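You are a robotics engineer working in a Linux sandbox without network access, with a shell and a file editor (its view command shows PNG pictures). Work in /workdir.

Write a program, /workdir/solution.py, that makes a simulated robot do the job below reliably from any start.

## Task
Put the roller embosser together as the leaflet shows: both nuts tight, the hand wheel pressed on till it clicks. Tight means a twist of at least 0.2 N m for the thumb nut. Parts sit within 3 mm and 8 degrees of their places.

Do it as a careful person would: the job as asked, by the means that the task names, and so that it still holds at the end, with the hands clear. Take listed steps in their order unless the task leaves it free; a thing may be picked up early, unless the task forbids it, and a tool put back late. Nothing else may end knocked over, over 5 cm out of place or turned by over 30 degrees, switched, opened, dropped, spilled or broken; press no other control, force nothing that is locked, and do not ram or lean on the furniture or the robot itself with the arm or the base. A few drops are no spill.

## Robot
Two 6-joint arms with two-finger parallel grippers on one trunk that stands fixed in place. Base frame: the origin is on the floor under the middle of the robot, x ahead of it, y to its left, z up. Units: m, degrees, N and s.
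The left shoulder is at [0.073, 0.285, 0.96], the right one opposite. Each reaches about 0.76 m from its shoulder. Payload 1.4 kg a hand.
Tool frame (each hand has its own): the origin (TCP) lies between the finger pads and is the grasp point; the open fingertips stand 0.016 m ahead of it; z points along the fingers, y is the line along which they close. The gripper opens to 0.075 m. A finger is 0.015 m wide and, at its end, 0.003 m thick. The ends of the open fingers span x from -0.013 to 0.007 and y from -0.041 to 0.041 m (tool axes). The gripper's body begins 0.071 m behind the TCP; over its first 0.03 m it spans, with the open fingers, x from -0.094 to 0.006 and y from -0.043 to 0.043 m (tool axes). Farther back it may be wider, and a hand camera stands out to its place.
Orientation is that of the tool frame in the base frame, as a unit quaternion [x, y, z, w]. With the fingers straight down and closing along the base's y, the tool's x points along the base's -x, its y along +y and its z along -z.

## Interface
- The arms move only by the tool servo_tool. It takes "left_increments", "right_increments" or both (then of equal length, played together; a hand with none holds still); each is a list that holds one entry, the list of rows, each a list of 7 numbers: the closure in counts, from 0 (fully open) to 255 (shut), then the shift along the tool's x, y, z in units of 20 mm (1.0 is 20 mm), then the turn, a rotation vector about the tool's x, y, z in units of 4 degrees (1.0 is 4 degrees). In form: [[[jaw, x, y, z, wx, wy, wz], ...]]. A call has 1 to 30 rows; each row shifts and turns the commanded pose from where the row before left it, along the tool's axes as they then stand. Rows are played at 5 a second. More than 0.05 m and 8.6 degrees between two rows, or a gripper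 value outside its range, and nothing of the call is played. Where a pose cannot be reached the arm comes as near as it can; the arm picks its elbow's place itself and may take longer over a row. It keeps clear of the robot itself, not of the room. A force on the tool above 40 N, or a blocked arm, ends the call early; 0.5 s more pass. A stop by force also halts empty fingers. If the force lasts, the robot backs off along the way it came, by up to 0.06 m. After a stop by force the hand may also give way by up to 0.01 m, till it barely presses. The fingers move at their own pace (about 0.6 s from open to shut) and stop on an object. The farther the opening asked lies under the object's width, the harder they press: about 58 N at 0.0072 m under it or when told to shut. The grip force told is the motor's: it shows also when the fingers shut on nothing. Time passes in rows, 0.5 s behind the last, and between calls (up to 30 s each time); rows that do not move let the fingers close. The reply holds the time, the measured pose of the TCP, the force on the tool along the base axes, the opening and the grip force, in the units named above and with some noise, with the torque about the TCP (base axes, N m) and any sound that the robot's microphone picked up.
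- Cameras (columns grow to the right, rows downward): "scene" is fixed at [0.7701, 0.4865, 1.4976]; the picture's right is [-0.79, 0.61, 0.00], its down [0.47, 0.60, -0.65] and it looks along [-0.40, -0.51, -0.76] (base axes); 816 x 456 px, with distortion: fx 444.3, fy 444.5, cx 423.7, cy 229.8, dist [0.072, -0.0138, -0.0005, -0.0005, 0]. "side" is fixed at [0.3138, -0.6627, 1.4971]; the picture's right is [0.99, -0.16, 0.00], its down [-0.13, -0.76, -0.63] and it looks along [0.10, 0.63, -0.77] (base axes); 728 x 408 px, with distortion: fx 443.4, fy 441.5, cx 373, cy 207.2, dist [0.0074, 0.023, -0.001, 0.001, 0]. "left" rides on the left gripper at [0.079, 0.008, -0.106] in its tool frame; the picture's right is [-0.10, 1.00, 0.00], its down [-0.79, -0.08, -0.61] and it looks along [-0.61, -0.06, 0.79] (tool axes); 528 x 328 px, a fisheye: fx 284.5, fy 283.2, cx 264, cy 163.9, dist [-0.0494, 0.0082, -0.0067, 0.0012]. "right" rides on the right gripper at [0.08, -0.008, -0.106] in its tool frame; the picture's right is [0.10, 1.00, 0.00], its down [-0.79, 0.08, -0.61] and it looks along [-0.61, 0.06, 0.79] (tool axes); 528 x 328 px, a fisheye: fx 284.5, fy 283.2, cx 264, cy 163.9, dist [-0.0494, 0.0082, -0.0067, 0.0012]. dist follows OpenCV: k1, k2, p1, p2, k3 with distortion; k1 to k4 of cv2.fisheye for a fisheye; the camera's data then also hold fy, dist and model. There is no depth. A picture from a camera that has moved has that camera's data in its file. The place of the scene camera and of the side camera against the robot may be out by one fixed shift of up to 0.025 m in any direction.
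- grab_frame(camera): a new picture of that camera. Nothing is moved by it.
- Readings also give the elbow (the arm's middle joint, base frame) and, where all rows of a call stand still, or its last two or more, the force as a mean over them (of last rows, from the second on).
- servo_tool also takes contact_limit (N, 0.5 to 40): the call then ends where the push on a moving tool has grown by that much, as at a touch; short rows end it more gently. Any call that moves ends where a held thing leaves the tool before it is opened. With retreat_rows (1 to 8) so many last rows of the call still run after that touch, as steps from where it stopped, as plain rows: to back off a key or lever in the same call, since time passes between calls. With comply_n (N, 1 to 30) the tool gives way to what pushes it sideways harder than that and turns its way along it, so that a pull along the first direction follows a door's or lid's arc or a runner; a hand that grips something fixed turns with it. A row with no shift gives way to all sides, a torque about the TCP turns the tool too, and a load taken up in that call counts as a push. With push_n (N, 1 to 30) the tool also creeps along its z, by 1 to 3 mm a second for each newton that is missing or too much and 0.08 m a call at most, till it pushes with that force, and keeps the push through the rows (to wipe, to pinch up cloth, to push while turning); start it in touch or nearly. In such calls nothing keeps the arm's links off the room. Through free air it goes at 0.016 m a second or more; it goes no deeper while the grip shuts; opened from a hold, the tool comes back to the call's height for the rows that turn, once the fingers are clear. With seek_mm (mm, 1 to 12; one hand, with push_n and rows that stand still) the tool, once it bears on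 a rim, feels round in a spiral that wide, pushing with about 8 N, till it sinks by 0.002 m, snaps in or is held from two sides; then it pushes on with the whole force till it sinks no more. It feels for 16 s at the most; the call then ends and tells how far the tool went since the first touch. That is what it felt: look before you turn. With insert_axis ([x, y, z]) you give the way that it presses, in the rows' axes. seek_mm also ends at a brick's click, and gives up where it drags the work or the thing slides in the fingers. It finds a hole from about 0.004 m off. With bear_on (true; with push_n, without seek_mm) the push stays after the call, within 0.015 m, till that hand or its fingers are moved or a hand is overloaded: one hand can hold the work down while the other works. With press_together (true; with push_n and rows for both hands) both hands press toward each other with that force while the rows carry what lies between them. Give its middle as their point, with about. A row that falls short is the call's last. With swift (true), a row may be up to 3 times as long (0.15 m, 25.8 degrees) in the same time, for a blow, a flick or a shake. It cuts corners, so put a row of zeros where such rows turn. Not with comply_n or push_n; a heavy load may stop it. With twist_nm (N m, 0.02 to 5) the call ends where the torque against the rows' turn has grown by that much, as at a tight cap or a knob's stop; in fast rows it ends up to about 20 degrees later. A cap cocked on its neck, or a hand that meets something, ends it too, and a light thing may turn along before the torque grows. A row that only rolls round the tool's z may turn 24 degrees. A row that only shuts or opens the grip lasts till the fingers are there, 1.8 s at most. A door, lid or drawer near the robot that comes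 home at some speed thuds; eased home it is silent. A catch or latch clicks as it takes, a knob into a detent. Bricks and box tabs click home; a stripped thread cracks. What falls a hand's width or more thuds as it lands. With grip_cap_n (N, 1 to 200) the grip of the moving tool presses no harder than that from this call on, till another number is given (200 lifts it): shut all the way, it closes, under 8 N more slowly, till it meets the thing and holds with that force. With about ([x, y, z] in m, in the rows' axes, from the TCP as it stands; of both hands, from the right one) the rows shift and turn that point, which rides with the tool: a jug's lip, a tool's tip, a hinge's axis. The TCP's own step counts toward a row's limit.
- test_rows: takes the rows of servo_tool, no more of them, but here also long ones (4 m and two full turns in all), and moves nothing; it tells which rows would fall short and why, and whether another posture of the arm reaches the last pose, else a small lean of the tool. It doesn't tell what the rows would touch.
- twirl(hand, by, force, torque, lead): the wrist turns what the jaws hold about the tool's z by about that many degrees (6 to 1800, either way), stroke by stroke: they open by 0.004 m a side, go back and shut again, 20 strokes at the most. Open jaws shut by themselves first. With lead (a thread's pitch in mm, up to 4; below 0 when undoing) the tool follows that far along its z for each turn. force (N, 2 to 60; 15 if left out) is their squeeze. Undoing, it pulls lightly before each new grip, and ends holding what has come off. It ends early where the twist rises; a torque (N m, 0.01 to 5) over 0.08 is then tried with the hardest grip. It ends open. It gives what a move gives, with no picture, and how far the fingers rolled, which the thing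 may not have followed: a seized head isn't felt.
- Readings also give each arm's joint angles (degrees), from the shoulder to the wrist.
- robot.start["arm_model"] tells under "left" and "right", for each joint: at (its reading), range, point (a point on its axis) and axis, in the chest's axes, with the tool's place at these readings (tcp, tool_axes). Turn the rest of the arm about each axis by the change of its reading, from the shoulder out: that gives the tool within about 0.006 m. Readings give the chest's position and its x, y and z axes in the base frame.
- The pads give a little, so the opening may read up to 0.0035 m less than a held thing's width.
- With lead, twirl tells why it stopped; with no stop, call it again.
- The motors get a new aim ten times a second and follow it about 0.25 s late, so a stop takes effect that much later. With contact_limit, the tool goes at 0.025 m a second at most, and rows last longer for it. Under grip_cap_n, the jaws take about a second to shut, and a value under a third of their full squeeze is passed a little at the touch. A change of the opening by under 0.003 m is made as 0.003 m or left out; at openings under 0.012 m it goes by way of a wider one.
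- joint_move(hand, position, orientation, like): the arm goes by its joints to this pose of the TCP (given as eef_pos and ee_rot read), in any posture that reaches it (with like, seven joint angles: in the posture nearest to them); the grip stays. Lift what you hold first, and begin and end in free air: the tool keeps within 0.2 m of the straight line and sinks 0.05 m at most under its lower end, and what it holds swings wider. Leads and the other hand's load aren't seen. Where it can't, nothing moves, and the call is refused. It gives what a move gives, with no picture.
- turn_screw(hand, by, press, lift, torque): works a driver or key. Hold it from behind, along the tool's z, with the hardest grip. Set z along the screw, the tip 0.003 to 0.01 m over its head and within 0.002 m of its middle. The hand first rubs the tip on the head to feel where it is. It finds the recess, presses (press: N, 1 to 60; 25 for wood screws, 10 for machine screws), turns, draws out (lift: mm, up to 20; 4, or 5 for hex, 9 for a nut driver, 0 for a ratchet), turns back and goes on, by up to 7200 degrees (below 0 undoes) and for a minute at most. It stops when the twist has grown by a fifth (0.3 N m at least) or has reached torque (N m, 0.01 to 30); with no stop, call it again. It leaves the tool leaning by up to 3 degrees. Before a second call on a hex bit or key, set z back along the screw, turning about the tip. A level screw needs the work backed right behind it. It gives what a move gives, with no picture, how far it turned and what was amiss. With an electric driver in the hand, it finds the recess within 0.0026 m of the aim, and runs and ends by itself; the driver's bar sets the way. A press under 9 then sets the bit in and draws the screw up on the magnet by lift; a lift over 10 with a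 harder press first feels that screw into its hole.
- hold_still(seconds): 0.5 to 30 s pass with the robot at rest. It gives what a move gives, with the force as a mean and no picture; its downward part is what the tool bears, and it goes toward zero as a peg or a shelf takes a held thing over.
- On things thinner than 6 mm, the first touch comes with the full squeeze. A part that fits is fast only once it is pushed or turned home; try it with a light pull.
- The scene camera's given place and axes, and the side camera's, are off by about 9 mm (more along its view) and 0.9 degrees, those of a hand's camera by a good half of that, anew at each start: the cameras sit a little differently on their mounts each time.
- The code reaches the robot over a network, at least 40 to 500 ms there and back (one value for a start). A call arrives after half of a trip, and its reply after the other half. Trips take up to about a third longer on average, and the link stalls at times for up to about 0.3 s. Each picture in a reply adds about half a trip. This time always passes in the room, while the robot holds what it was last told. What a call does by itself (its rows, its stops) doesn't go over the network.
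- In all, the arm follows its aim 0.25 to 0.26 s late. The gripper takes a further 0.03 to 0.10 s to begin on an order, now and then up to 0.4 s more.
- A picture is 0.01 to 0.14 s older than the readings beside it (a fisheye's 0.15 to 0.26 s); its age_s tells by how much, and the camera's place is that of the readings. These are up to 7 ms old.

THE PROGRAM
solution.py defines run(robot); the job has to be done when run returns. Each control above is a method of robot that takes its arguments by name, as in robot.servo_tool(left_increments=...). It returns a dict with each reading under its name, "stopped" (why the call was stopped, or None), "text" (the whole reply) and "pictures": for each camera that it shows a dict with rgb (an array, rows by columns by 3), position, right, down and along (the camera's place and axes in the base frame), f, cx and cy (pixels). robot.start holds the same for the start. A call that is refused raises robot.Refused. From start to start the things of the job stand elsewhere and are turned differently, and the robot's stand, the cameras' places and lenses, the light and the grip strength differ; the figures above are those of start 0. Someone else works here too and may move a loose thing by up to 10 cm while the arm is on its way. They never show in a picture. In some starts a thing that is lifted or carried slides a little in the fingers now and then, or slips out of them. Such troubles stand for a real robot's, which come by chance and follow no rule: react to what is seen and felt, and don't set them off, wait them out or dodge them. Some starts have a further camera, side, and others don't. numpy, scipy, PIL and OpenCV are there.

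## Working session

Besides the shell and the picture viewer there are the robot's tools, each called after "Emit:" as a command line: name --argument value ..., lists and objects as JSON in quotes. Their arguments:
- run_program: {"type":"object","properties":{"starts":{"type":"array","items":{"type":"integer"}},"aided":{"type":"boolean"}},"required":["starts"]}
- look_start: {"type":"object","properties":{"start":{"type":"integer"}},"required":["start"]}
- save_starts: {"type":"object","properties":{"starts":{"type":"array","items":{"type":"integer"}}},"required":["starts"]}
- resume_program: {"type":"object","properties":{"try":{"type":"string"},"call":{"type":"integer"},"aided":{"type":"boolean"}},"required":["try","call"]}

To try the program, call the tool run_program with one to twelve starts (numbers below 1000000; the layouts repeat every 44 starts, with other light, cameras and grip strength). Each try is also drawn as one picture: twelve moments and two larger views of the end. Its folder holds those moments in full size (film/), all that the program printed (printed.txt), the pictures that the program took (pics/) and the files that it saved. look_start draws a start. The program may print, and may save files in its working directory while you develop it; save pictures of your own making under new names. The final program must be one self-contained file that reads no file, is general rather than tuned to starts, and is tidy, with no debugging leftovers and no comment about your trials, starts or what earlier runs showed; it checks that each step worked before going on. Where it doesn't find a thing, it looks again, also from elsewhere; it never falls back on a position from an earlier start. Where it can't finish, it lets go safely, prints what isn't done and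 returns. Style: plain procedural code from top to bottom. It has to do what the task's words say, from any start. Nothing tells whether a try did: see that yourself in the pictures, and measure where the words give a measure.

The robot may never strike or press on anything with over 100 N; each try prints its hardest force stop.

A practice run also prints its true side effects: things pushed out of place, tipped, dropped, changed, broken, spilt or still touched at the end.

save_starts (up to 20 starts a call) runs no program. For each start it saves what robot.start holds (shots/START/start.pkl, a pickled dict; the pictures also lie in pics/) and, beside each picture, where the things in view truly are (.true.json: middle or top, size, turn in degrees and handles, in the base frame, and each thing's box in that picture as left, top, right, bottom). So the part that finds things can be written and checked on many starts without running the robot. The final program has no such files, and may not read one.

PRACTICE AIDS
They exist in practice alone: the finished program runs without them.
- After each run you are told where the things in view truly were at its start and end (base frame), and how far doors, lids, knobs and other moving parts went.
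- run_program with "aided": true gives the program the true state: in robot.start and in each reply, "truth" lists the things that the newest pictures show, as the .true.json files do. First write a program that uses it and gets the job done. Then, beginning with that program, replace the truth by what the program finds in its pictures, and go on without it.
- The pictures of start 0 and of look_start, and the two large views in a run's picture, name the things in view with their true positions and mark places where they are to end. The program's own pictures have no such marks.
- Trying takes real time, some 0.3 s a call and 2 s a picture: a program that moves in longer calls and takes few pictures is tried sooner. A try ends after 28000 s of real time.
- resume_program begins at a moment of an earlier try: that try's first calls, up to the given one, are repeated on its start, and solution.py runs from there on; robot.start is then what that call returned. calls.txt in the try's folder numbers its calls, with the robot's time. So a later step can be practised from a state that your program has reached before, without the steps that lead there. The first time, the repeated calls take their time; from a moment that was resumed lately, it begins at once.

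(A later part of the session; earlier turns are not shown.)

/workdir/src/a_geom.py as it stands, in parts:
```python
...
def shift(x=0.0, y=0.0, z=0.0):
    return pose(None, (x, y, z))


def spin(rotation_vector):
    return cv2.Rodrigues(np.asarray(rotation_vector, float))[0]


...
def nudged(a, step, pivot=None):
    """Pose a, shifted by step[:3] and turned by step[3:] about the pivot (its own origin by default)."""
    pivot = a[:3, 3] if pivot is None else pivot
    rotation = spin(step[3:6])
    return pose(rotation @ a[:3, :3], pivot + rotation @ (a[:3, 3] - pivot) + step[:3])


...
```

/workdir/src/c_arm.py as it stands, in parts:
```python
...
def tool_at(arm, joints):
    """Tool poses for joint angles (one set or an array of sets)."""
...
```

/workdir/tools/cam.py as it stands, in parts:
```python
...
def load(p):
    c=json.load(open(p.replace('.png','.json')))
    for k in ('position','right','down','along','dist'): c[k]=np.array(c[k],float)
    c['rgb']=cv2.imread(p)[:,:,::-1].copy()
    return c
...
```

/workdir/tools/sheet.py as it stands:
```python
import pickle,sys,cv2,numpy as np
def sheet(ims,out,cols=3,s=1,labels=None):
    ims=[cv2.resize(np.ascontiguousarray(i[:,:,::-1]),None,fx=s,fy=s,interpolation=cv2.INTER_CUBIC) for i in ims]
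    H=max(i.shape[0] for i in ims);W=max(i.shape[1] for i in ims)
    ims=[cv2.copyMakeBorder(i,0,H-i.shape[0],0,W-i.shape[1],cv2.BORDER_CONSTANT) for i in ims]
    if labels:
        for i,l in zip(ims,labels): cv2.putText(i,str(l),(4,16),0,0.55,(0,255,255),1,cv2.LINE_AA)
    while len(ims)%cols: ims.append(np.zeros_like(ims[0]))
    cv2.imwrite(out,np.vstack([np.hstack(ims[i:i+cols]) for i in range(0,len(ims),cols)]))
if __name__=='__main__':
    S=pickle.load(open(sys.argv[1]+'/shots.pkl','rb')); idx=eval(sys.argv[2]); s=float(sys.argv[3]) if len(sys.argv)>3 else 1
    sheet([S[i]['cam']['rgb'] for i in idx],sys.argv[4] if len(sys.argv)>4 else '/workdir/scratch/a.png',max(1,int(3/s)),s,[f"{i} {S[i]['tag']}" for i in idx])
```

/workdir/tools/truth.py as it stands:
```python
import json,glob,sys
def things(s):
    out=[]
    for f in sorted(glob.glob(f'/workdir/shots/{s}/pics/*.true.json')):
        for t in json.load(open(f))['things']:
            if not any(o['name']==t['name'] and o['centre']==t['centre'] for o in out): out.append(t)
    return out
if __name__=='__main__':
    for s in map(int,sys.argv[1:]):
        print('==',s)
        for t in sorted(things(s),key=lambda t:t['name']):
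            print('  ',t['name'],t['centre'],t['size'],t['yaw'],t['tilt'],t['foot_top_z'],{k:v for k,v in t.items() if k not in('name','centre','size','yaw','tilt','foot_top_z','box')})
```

```bash
cd /workdir; cat tools/lib.py tools/off.py tools/dev2.py; cat scratch/t2.py; cat /tmp/o1 | head -60
```

```text
import glob,pickle,sys,os,time
def src(*names):
    g={}
    code=''.join(open(f).read() for f in sorted(glob.glob('/workdir/src/*.py')) if not names or os.path.basename(f)[0] in names)
    return code
# offline helpers
import sys; sys.path[:0]=['/workdir/tools']
from lib import *
exec(src())
from sheet import sheet
from truth import things as truth_of
np.set_printoptions(suppress=True,precision=2,linewidth=200)
U=np.array([1000]*3+[57.3]*3)
NAME={'embosser frame':'frame','half bearing':'half','double bearing':'double','spring pad':'pad','rubber roller':'rubber','flower roller':'flower','top bridge':'bridge','feed plate':'feed','thumb nut':'nut','hand wheel':'wheel'}
def rd(r,h): return pose(Rotation.from_quat(r[h+'_ee_rot']).as_matrix(),r[h+'_eef_pos'])
def arms_of(st):
    A={}
    for h,y in(('left',.3),('right',-.3)):
        m=inverse(rd(st,h))@prepare(st['pictures'][h])['given']
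        A[h]={'hand':h,'shoulder':np.array([0.06,y,0.96]),'error':np.zeros(9),'given mount':m,'mount':m}
    return A
def drawn(view,things,others=None,s=2,g=0.7):
    im=cv2.resize((255*(view['rgb']/255)**g).astype(np.uint8),None,fx=s,fy=s,interpolation=cv2.INTER_CUBIC)
    for t in things:
        if t['holder'] not in(None,view['arm']['hand']): continue
        e=drawn_edges(view,in_camera(view,t),*visible_outline(view,t,things if others is None else others),1)
        for u in e['pixels']: cv2.circle(im,(int(((u[0]+.5)*s-.5)*16),int(((u[1]+.5)*s-.5)*16)),8,(0,255,255),-1,cv2.LINE_AA,4)
    return im
import sys; sys.path.insert(0,'/workdir/tools')
from lib import *
exec(src('a','b','c'))
np.set_printoptions(suppress=True,precision=2,linewidth=200)
def read(r,h): return pose(Rotation.from_quat(r[h+'_ee_rot']).as_matrix(),r[h+'_eef_pos'])
def rows_of(poses,jaw):
    out=[]
    for a,b in zip(poses[:-1],poses[1:]):
        d=inverse(a)@b; out.append([float(jaw),*map(float,d[:3,3]/0.02),*map(float,np.degrees(spin_of(d))/4)])
    return out
class Dev:
    def __init__(s,robot):
        s.robot=robot; s.r=robot.start; s.cmd={h:read(s.r,h) for h in('left','right')}; s.jaw={'left':0,'right':0}; s.shots=[]
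        s.arm={h:{'shoulder':np.array([0.06,y,0.96]),'error':np.zeros(15)} for h,y in(('left',.3),('right',-.3))}
    def play(s,h,P,**kw):
        rows=rows_of([s.cmd[h]]+list(P),s.jaw[h])
        while rows:
            s.r=s.robot.servo_tool(**{h+'_increments':[rows[:30]]},**kw); rows=rows[30:]
            if s.r['stopped'] or 'out of reach' in s.r['text']:
                print('STOP',h,s.r['stopped'],[l for l in s.r['text'].split('\n') if 'reach' in l]); s.cmd[h]=read(s.r,h); return False
        s.cmd[h]=P[-1]; return True
    def jgo(s,h,q,jaw=None,**kw):
        if jaw is not None: s.jaw[h]=jaw
        a=s.arm[h];q0=joints_at(a,s.cmd[h]);q=np.radians(q) if np.ndim(q)==1 else joints_at(a,q)
        for n in range(1,200):
            P=tool_at(a,q0+(q-q0)*np.linspace(0,1,n+1)[:,None])
            if all(apart(x,y)[0]<0.04 and apart(x,y)[1]<8 for x,y in zip(P[:-1],P[1:])): break
        return s.play(h,list(P[1:]),**kw)
    def go(s,h,T,jaw=None,v=0.03,w=7,**kw):
        if jaw is not None: s.jaw[h]=jaw
        d,an=apart(s.cmd[h],T);n=int(max(1,np.ceil(d/v),np.ceil(an/w)));g=gap(s.cmd[h],T)
        return s.play(h,[nudged(s.cmd[h],g*(i+1)/n) for i in range(n)],**kw)
    def shot(s,h,tag=''):
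        s.r=s.robot.hold_still(seconds=0.5)
        g=s.robot.grab_frame(camera=h)
        c=g['pictures'][h]
        s.shots.append(dict(tag=tag,hand=h,cam=c,r={k:v for k,v in s.r.items() if k!='pictures'},truth=g.get('truth'),cmd=s.cmd.get(h)))
        return c
    def save(s): pickle.dump(s.shots,open('shots.pkl','wb'))
    def truth(s,name): return [t for t in s.r['truth'] if t['name']==name]
def ori(yaw=0,pitch=0,roll=0): return Rotation.from_euler('ZYX',[yaw,pitch,roll],degrees=True).as_matrix()@DOWN
import sys; sys.path[:0]=['/workdir/tools']
from off import *
for s in map(int,sys.argv[1:]):
    st=pickle.load(open(f'/workdir/shots/{s}/start.pkl','rb'));S=pickle.load(open(f'/workdir/runs/008_start{s}/shots.pkl','rb'))
    A=arms_of(st);t0=time.time()
    V=[make_view(A[h],st['pictures'][h],st[h+'_grip_width']) for h in A]
    V+=[make_view(A[x['hand']],x['cam'],x['r'][x['hand']+'_grip_width']) for x in S]
    for h in A:
        mine=[v for v in V if v['arm'] is A[h]]
        q=find_mount(A[h],[v for v in mine if v['opening']>0.01]);find_white(A[h],mine[:4])
    find_mat([V[i] for i in(0,1,4,5,7,16,17,19)])
    w=[t for t in truth_of(s) if t['name']=='hand wheel'][0];M=shift(*w['centre'])@turn(Z,w['yaw']+180)@shift(-.026,.19,-.024)
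    f=[t for t in truth_of(s) if t['name']=='embosser frame'][0];F=shift(*f['centre'])@turn(Z,f['yaw'])@shift(z=-0.056)
    mat=make_thing('mat',M,spread_of((.0005,.0005,1e-5),(.001,.001,.3)));fr=make_thing('frame',F,spread_of((.0004,.0004,1e-5),(.001,.001,.3)))
    for v in V:
        v['camera']=expected_camera(v)
        for sp in((.008,2.5),(.003,1)): search_camera(v,[mat,fr],[fr],spread_of(*sp))
    adjust(V,[mat,fr],[6,5,4,4,3,3,2,2,2],[fr],spread_of(.02,5))
    D=[]
    for v in V:
        keep=[dict(t,spread=spread_of(1e-5,1e-3)) for t in(mat,fr)];adjust([v],keep,[2],keep,spread_of(.02,5))
        a=v['arm'];T=v['camera']@inverse(a['mount']);q=joints_at(a,v['read'])
        D.append(dict(h=a['hand'],read=v['read'],T=T,q=q,sup=[k['support'] for k in keep],seen=[k['seen'] for k in keep]))
        g=gap(v['read'],T);Rz=spin(q[0]*Z)
        print(s,a['hand'][0],np.degrees(q).round(0),'pos',g[:3]*1000,'rot(arm)',np.degrees(g[3:]@Rz),np.round(D[-1]['sup'],2))
    pickle.dump((D,A,mat,fr),open(f'/workdir/scratch/cal{s}.pkl','wb'))
    sheet([drawn(v,[mat,fr],s=1) for v in V[6:18]],'/workdir/scratch/a.png',3)
10 l [-30.  14.  89.  77.  -0. -30.] pos [-0.79  1.7   1.44] rot(arm) [0.18 0.67 2.  ] [0.91 0.53]
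10 r [-36.   4. 101.  74.  -1. -36.] pos [ 13.24   1.24 -14.22] rot(arm) [-0.11 -4.85  3.34] [0.87 0.42]
10 r [-20.  -0. 108.  80.  -0. -10.] pos [ 0.45 -5.61 -4.76] rot(arm) [-0.54 -5.35  2.73] [0.9  0.49]
10 r [-20.  -0.  83.  80.  -0. -10.] pos [ 11.58 -13.09  -3.72] rot(arm) [-0.51 -4.51  3.87] [0.66 0.52]
10 r [10. -0. 82. 80.  0.  5.] pos [-1.78  3.46  4.75] rot(arm) [-1.84 -4.92  2.19] [0.92 0.56]
10 r [ 10.   0. 108.  80.  -0.   5.] pos [ 2.38  3.28 -4.59] rot(arm) [-0.81 -5.05  3.  ] [0.91 0.57]
10 r [ 40.  -1. 109.  80.   0.  20.] pos [-2.18 12.16 -5.68] rot(arm) [-2.06 -5.44  3.22] [0.81 0.25]
10 r [40.  0. 82. 80.  0. 20.] pos [-4.86 11.95  4.55] rot(arm) [-2.   -4.43  2.23] [0.91 0.55]
10 r [ 34.  30.  89.  38.   7. 110.] pos [-9.25  9.63  8.22] rot(arm) [-2.38 -4.61  2.35] [0.96 0.53]
10 r [ 41.  42.  62.  56.  10. -69.] pos [-2.78 10.88  7.21] rot(arm) [-2.38 -4.67  2.03] [0.89 0.63]
10 r [37. 52. 44. 68.  4. 45.] pos [-6.34 10.63  2.13] rot(arm) [-2.24 -4.37  2.46] [0.9  0.56]
10 r [ 30.  27.  98.  28.  16. 103.] pos [-9.37  7.14  7.73] rot(arm) [-2.51 -5.11  2.13] [0.96 0.53]
10 r [ 30.  44.  63.  60.  16. 107.] pos [-7.53  9.33  4.8 ] rot(arm) [-2.   -5.    2.56] [0.96 0.56]
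10 r [29. 56. 41. 75. 17. 93.] pos [-7.63  8.18  2.38] rot(arm) [-1.77 -4.95  2.62] [0.95 0.62]
10 l [ 20.  -0. 108.  80.  -0.  10.] pos [-0.08 -2.38  2.05] rot(arm) [-0.8  -0.12  2.25] [0.87 0.52]
10 l [20.  0. 82. 80.  0. 10.] pos [-4.3  -2.2   1.35] rot(arm) [-1.51  0.33  1.79] [0.91 0.53]
10 l [-10.   0.  82.  80.  -0.  -5.] pos [-3.83  0.99  0.88] rot(arm) [-0.8   0.46  1.77] [0.9  0.53]
10 l [-10.  -0. 108.  80.  -0.  -5.] pos [-0.2   0.14  2.26] rot(arm) [-0.13  0.08  2.24] [0.93 0.48]
10 l [-40.  -0. 108.  80.  -0. -20.] pos [-0.38  2.06  2.68] rot(arm) [0.29 0.36 2.11] [0.9  0.39]
10 l [-40.   0.  82.  80.   0. -20.] pos [-3.58  1.88 -1.32] rot(arm) [-0.09  0.78  1.78] [0.92 0.53]
10 l [-21.  50.  48.  77.  -8. -31.] pos [-0.91  2.86  0.49] rot(arm) [0.08 0.88 1.95] [0.88 0.61]
10 l [-45.  49.  55.  76.  19.  61.] pos [-1.14  6.4  -2.14] rot(arm) [-0.38  0.8   2.01] [0.93 0.61]
10 l [-29.  37.  69.  62.  -6.  40.] pos [-3.2   4.73 -1.1 ] rot(arm) [-0.54  1.15  1.84] [0.94 0.56]
10 l [-37.  23.  93.  47.   5.  75.] pos [-3.07  6.93 -2.72] rot(arm) [-0.8   1.21  1.72] [0.93 0.61]
10 l [-32.  32.  77.  54.   7. -17.] pos [-3.08  3.09 -1.94] rot(arm) [-0.32  0.48  1.57] [0.9  0.55]
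10 l [-18.  26.  88.  47. -19.   8.] pos [-3.36  3.84 -0.74] rot(arm) [-0.53  1.18  1.83] [0.92 0.59]
16 l [-43.  16.  80.  84.  -0. -43.] pos [-4.32 -7.77  0.99] rot(arm) [ 2.43 -3.48 -4.92] [0.92 0.6 ]
16 r [10.  6. 90. 85.  0. 10.] pos [-2.55  2.29  1.02] rot(arm) [ 2.09 -4.77  2.67] [0.9  0.59]
16 r [-19.   0. 108.  80.   0.  -9.] pos [-2.36 -3.49 -2.14] rot(arm) [ 2.73 -5.22  2.19] [0.92 0.56]
16 r [-21.  -0.  82.  80.  -0. -11.] pos [-5.47 -4.09  5.36] rot(arm) [ 1.12 -4.84  2.98] [0.95 0.58]
16 r [10.  0. 82. 80.  0.  5.] pos [-5.23  2.37  6.08] rot(arm) [ 0.89 -4.75  3.17] [0.91 0.61]
16 r [ 10.  -0. 108.  80.  -0.   5.] pos [-2.04  4.27 -1.51] rot(arm) [ 2.44 -5.    2.31] [0.92 0.64]
16 r [ 40.  -0. 108.  80.   0.  20.] pos [-6.97 11.35 -0.76] rot(arm) [ 2.01 -4.71  2.38] [0.92 0.55]
16 r [41.  0. 82. 80.  0. 20.] pos [-9.51  8.56  6.54] rot(arm) [ 0.44 -4.38  2.98] [0.91 0.52]
16 r [37. 41. 64. 70. 19.  5.] pos [-3.9   6.44  2.52] rot(arm) [ 1.16 -5.54  2.73] [0.88 0.54]
16 r [ 62.  41.  65.  68. -19.  -3.] pos [-10.06  11.96  -0.94] rot(arm) [ 1.22 -2.9   2.72] [0.9  0.52]
16 r [51. 42. 59. 73. -2. -5.] pos [-5.86 10.3   1.33] rot(arm) [ 1.13 -4.09  2.81] [0.9  0.47]
16 r [48. 28. 83. 61. -5. 96.] pos [-10.65  11.8    7.14] rot(arm) [ 1.04 -3.29  3.01] [0.9  0.54]
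16 r [46. 35. 72. 64.  3. 19.] pos [-6.44  8.99  3.31] rot(arm) [ 0.71 -4.43  3.  ] [0.9 0.5]
16 r [ 50.  17. 101.  42.   7. -61.] pos [-4.65 10.6   8.45] rot(arm) [ 0.57 -4.39  3.07] [0.88 0.52]
16 l [ 20.  -0. 108.  80.  -0.  10.] pos [-2.34  8.5  -1.47] rot(arm) [ 0.47 -3.94 -5.01] [0.95 0.58]
16 l [20.  0. 82. 80.  0. 10.] pos [-6.89  5.84  6.46] rot(arm) [ 2.54 -3.72 -4.12] [0.85 0.57]
16 l [-10.   0.  82.  80.  -0.  -5.] pos [-2.61  3.13  6.4 ] rot(arm) [ 2.72 -3.74 -4.3 ] [0.92 0.69]
16 l [-10.  -0. 108.  81.   0.  -5.] pos [ 0.76  1.41 -1.11] rot(arm) [ 0.96 -4.03 -5.15] [0.93 0.66]
16 l [-40.   0. 108.  80.  -0. -20.] pos [-0.03 -6.93 -1.06] rot(arm) [ 1.56 -3.89 -5.12] [0.93 0.68]
16 l [-40.   0.  82.  80.  -0. -20.] pos [-4.71 -6.16  5.48] rot(arm) [ 3.43 -3.61 -4.31] [0.94 0.71]
16 l [-48.   5. 114.  39.   8.   4.] pos [-2.75 -7.73  7.92] rot(arm) [ 3.66 -2.56 -3.77] [0.91 0.62]
16 l [-44.  33.  74.  76.  -5.  84.] pos [  0.04 -14.16   2.98] rot(arm) [ 1.57 -3.56 -5.02] [0.93 0.59]
16 l [-50.  37.  68.  77.  17. -43.] pos [-4.44 -9.43  1.47] rot(arm) [ 2.28 -2.2  -4.73] [0.9  0.62]
16 l [-35.  31.  77.  71. -12.  32.] pos [ 1.52 -7.74  1.92] rot(arm) [ 2.17 -4.19 -4.82] [0.92 0.62]
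16 l [-62.  26.  91.  62.  21.  65.] pos [ -5.12 -15.64   5.71] rot(arm) [ 2.15 -1.43 -4.53] [0.97 0.6 ]
16 l [-26.  14. 105.  47. -21.   5.] pos [-0.18 -3.27  3.04] rot(arm) [ 3.07 -4.96 -4.14] [0.9  0.62]
20 l [-48.  26.  68.  86.  -0. -48.] pos [-3.59 -1.28 -1.34] rot(arm) [-0.08 -0.22  3.26] [0.91 0.5 ]
20 r [ 6.  9. 96. 76. -0.  6.] pos [-1.61 -0.91  1.59] rot(arm) [-1.86 -3.8   0.13] [0.92 0.55]
20 r [-20.  -0. 108.  80.   0. -10.] pos [-3.75 -5.99 -1.8 ] rot(arm) [-1.39 -4.1   0.36] [0.91 0.49]
20 r [-20.  -0.  83.  80.  -0. -10.] pos [-7.73 -4.54  5.22] rot(arm) [-1.16 -3.79 -0.41] [0.96 0.52]
20 r [10. -0. 82. 80.  0.  5.] pos [-6.88  1.16  5.18] rot(arm) [-1.84 -4.12 -0.48] [0.92 0.53]
20 r [ 10.  -0. 108.  80.  -0.   5.] pos [-0.77  0.2  -0.85] rot(arm) [-2.08 -4.08  0.28] [0.91 0.54]
20 r [ 40.  -1. 109.  80.   0.  19.] pos [-0.83  8.44 -0.36] rot(arm) [-2.44 -3.57  0.42] [0.9  0.53]
20 r [40. -0. 83. 80.  0. 20.] pos [-6.64  6.64  4.96] rot(arm) [-2.34 -3.56 -0.56] [0.91 0.52]
```

```bash
cd /workdir; cat > scratch/t3.py <<'E'
import sys; sys.path[:0]=['/workdir/tools']
from off import *
def grav(q):
    sw,sh,el,pi,ya,ro=q
    fore,link=sh+el-FOREARM_KINK,sh+el+pi
    return np.sin(sh),np.sin(fore),np.sin(link)
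def model(a,d,p,kind):
    q=d['q'].copy();e=p[:6].copy()
    g=grav(q)
    if 'g' in kind:
        e[1]+=p[9]*(g[0]+0.6*g[1]+0.4*g[2]-0.9);e[2]+=p[10]*(g[1]+0.6*g[2]-0.9);e[3]+=p[11]*(g[2]-.3)
    T=tool_at(a,q+e)
    if 'b' in kind:
        T=nudged(T,np.r_[0,0,0,p[12],p[13],0],a['shoulder'])
    if 'm' in kind: T=T@shift(*p[14:17])
    if 't' in kind:
        Rz=spin(q[0]*Z);T=nudged(T,np.r_[0,0,0,Rz@p[17:20]])
    if 'w' in kind:
        T=nudged(T,np.r_[0,0,0,p[17:20]])
    return shift(*p[6:9])@T
tot={}
for s in (10,14,16,20,26,28):
    D,A,mat,fr=pickle.load(open(f'/workdir/scratch/cal{s}.pkl','rb'))
    for h in A:
        E=[d for d in D if d['h']==h and d['sup'][0]>0.8 and d['sup'][1]>0.45]
        for kind in('','g','b','m','t','w','gb','gbm','gbw'):
            f=lambda p:np.r_[np.concatenate([gap(model(A[h],d,p,kind),d['T'])*U*[1,1,1,3,3,3] for d in E]),p*3]
            r=least_squares(f,np.zeros(20),x_scale=.01)
            R=r.fun[:-20].reshape(-1,6)/[1,1,1,3,3,3]
            tot.setdefault(kind,[]).append(R)
            if kind in('gbw',): print(s,h,len(E),'j',np.degrees(r.x[:6]).round(1),'sh',(r.x[6:9]*1000).round(0),'g',np.degrees(r.x[9:12]).round(1),'b',np.degrees(r.x[12:14]).round(1),'w',np.degrees(r.x[17:]).round(1),np.sqrt((R**2).mean(0)))
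for k,R in tot.items(): print(k.ljust(4),np.sqrt((np.vstack(R)**2).mean(0)),np.abs(np.vstack(R)).max(0))
E
python3 scratch/t3.py
```

```text
10 left 12 j [ 0.5  0.4 -0.   1.  -0.9 -1.5] sh [ 2.  2. -0.] g [0.4 1.  0.8] b [ 0.3 -0.8] w [ 0.1 -0.2  0.1] [0.5  0.59 0.35 0.17 0.27 0.09]
10 right 10 j [ 0.4 -0.   0.7 -4.1 -0.3 -2.5] sh [-16.   1.   2.] g [ 0.2 -1.7  2.1] b [-0.3 -0.4] w [-0.2 -0.6 -0.2] [0.94 1.04 0.52 0.16 0.19 0.18]
14 left 13 j [-0.2  0.2  0.2 -2.9 -0.4 -0.9] sh [-10.   2.  -0.] g [1.2 1.5 0.3] b [-0.  -1.2] w [ 0.3  0.5 -0.2] [0.45 0.5  0.34 0.33 0.28 0.12]
14 right 11 j [-0.3  0.7 -0.1  5.7 -0.9 -2.1] sh [17.  5. -4.] g [ 0.2 -1.9  2.3] b [-0.4 -0.7] w [-0.  -1.   0.2] [0.73 0.74 0.35 0.11 0.12 0.12]
16 left 13 j [-0.4  0.4 -0.2 -2.7  1.4  4.4] sh [-15.  -2.  -0.] g [ 0.6 -0.3  1.4] b [-0.2 -1. ] w [ 0.2  0.1 -0.1] [0.58 0.85 0.28 0.15 0.2  0.08]
16 right 13 j [-0.9 -0.2 -0.4 -2.9  2.5 -3.3] sh [-18.  -0.  -1.] g [ 0.5 -0.7  1.2] b [-0.  -0.1] w [-0.3 -0.8  0.1] [0.8  0.87 0.39 0.16 0.18 0.1 ]
20 left 12 j [ 0.2  1.1 -0.2 -0.4 -1.4 -3.2] sh [-2.  6. -2.] g [0.5 1.4 0.4] b [-0.1 -1.7] w [ 0.3  0.1 -0. ] [0.6  0.41 0.38 0.11 0.12 0.09]
20 right 11 j [ 0.1  0.2 -0.9 -1.9 -1.6  0.5] sh [-15.   2.  -4.] g [0.5 0.4 0.8] b [ 0.1 -0.9] w [-0.3 -0.2  0.5] [0.77 0.77 0.67 0.08 0.21 0.09]
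26 left 12 j [-0.1  0.1  0.4  2.3 -0.9  3.2] sh [11.  1. -2.] g [0.4 0.2 1.3] b [ 0.1 -0.9] w [-0.   0.  -0.5] [0.36 0.75 0.26 0.1  0.23 0.09]
26 right 13 j [ 0.2 -0.2  0.6 -3.2 -1.8 -0.8] sh [-16.   5.   0.] g [ 0.7 -0.7  1.5] b [ 0.1 -0.7] w [ 0.   0.1 -0.3] [1.02 0.97 0.6  0.16 0.19 0.12]
28 left 7 j [ 0.6  0.7 -1.7  2.2 -2.6  1.3] sh [ 1.  4. -6.] g [0.3 0.1 0.9] b [-0.  -0.6] w [ 0.2 -0.2  0. ] [0.67 0.47 0.32 0.13 0.11 0.09]
28 right 8 j [-0.4  0.9  0.2 -0.9  1.9 -1.1] sh [-5. -3.  1.] g [ 0.4 -0.2  1.6] b [ 0.2 -1.2] w [-0.5 -0.1 -0.1] [0.54 0.63 0.28 0.25 0.07 0.11]
     [1.26 1.35 1.01 0.38 0.44 0.13] [3.08 3.9  3.11 0.81 1.38 0.33]
g    [0.81 0.99 0.63 0.38 0.31 0.13] [2.21 3.04 1.64 1.11 0.68 0.35]
b    [1.09 0.95 0.78 0.18 0.23 0.11] [2.64 3.21 2.72 0.66 0.69 0.35]
m    [0.69 0.87 0.9  0.39 0.41 0.14] [2.17 3.03 2.97 0.89 1.36 0.35]
t    [1.16 0.97 0.86 0.41 0.38 0.14] [2.78 3.66 3.34 1.12 1.18 0.55]
w    [1.18 0.96 0.87 0.2  0.21 0.13] [2.71 3.55 3.33 0.7  0.68 0.48]
gb   [0.72 0.78 0.46 0.17 0.21 0.1 ] [2.11 2.66 1.43 0.65 0.72 0.33]
gbm  [0.55 0.62 0.42 0.16 0.2  0.1 ] [2.16 2.08 1.29 0.67 0.69 0.29]
gbw  [0.69 0.75 0.42 0.17 0.2  0.11] [1.94 2.85 1.21 0.66 0.59 0.33]
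```

```bash
cd /workdir; cat tools/sheet.py tools/truth.py; python3 - <<'E'
import sys; sys.path[:0]=['/workdir/tools']
from off import *
S=pickle.load(open('/workdir/runs/008_start16/shots.pkl','rb'))
sheet([S[i]['cam']['rgb'] for i in (0,1,2,3,12,13,14,15,8)],'/workdir/scratch/a.png',3)
for t in truth_of(16): print(t)
E
```

```text
import pickle,sys,cv2,numpy as np
def sheet(ims,out,cols=3,s=1,labels=None):
    ims=[cv2.resize(np.ascontiguousarray(i[:,:,::-1]),None,fx=s,fy=s,interpolation=cv2.INTER_CUBIC) for i in ims]
    H=max(i.shape[0] for i in ims);W=max(i.shape[1] for i in ims)
    ims=[cv2.copyMakeBorder(i,0,H-i.shape[0],0,W-i.shape[1],cv2.BORDER_CONSTANT) for i in ims]
    if labels:
        for i,l in zip(ims,labels): cv2.putText(i,str(l),(4,16),0,0.55,(0,255,255),1,cv2.LINE_AA)
    while len(ims)%cols: ims.append(np.zeros_like(ims[0]))
    cv2.imwrite(out,np.vstack([np.hstack(ims[i:i+cols]) for i in range(0,len(ims),cols)]))
if __name__=='__main__':
    S=pickle.load(open(sys.argv[1]+'/shots.pkl','rb')); idx=eval(sys.argv[2]); s=float(sys.argv[3]) if len(sys.argv)>3 else 1
    sheet([S[i]['cam']['rgb'] for i in idx],sys.argv[4] if len(sys.argv)>4 else '/workdir/scratch/a.png',max(1,int(3/s)),s,[f"{i} {S[i]['tag']}" for i in idx])
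import json,glob,sys
def things(s):
    out=[]
    for f in sorted(glob.glob(f'/workdir/shots/{s}/pics/*.true.json')):
        for t in json.load(open(f))['things']:
            if not any(o['name']==t['name'] and o['centre']==t['centre'] for o in out): out.append(t)
    return out
if __name__=='__main__':
    for s in map(int,sys.argv[1:]):
        print('==',s)
        for t in sorted(things(s),key=lambda t:t['name']):
            print('  ',t['name'],t['centre'],t['size'],t['yaw'],t['tilt'],t['foot_top_z'],{k:v for k,v in t.items() if k not in('name','centre','size','yaw','tilt','foot_top_z','box')})
{'name': 'embosser frame', 'centre': [0.353, 0.041, 0.805], 'size': [0.188, 0.125, 0.111], 'yaw': 140.0, 'tilt': 0, 'foot_top_z': [0.749, 0.86], 'box': [200, 10, 348, 177]}
{'name': 'half bearing', 'centre': [0.306, -0.184, 0.756], 'size': [0.019, 0.032, 0.014], 'yaw': -90.0, 'tilt': 0, 'foot_top_z': [0.749, 0.763], 'box': [105, 77, 129, 103]}
{'name': 'double bearing', 'centre': [0.185, -0.004, 0.76], 'size': [0.019, 0.032, 0.03], 'yaw': -119.0, 'tilt': 19, 'foot_top_z': [0.74, 0.781], 'box': [188, -40, 221, -5]}
{'name': 'half bearing', 'centre': [0.24, -0.292, 0.756], 'size': [0.019, 0.032, 0.014], 'yaw': -90.0, 'tilt': 180, 'foot_top_z': [0.749, 0.763], 'box': [45, 62, 68, 89]}
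{'name': 'spring pad', 'centre': [0.373, -0.297, 0.755], 'size': [0.019, 0.032, 0.012], 'yaw': 41.0, 'tilt': 0, 'foot_top_z': [0.749, 0.761], 'box': [80, 127, 94, 147]}
{'name': 'half bearing', 'centre': [0.339, -0.347, 0.747], 'size': [0.019, 0.032, 0.014], 'yaw': 66.0, 'tilt': 0, 'foot_top_z': [0.74, 0.754], 'box': [56, 116, 71, 136]}
{'name': 'double bearing', 'centre': [0.36, -0.194, 0.764], 'size': [0.019, 0.032, 0.03], 'yaw': -21.0, 'tilt': 0, 'foot_top_z': [0.749, 0.779], 'box': [110, 111, 137, 135]}
{'name': 'half bearing', 'centre': [0.306, -0.13, 0.756], 'size': [0.019, 0.032, 0.014], 'yaw': -90.0, 'tilt': 180, 'foot_top_z': [0.749, 0.763], 'box': [134, 69, 158, 95]}
{'name': 'spring pad', 'centre': [0.43, -0.356, 0.746], 'size': [0.019, 0.032, 0.012], 'yaw': 179.0, 'tilt': 0, 'foot_top_z': [0.74, 0.752], 'box': [75, 156, 91, 167]}
{'name': 'rubber roller', 'centre': [0.254, 0.29, 0.764], 'size': [0.03, 0.03, 0.203], 'yaw': 0.0, 'tilt': 90, 'foot_top_z': [0.748, 0.78], 'box': [363, -26, 497, 45]}
{'name': 'flower roller', 'centre': [0.331, 0.3, 0.764], 'size': [0.03, 0.03, 0.184], 'yaw': -180.0, 'tilt': 90, 'foot_top_z': [0.748, 0.78], 'box': [380, 32, 489, 85]}
{'name': 'top bridge', 'centre': [0.43, 0.389, 0.758], 'size': [0.184, 0.06, 0.006], 'yaw': -76.0, 'tilt': 8, 'foot_top_z': [0.741, 0.774], 'box': [425, 62, 509, 145]}
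{'name': 'feed plate', 'centre': [0.45, -0.22, 0.762], 'size': [0.132, 0.044, 0.011], 'yaw': -90.0, 'tilt': 0, 'foot_top_z': [0.757, 0.768], 'box': [103, 148, 168, 179]}
{'name': 'thumb nut', 'centre': [0.289, -0.224, 0.754], 'size': [0.026, 0.026, 0.01], 'yaw': 175.0, 'tilt': 0, 'foot_top_z': [0.749, 0.759], 'box': [86, 78, 104, 98]}
{'name': 'thumb nut', 'centre': [0.23, -0.362, 0.745], 'size': [0.026, 0.026, 0.01], 'yaw': -121.0, 'tilt': 0, 'foot_top_z': [0.74, 0.75], 'box': [27, 71, 44, 91]}
{'name': 'hand wheel', 'centre': [0.376, -0.14, 0.773], 'size': [0.048, 0.048, 0.014], 'yaw': -180.0, 'tilt': 90, 'foot_top_z': [0.748, 0.798], 'box': [141, 110, 165, 144]}
```

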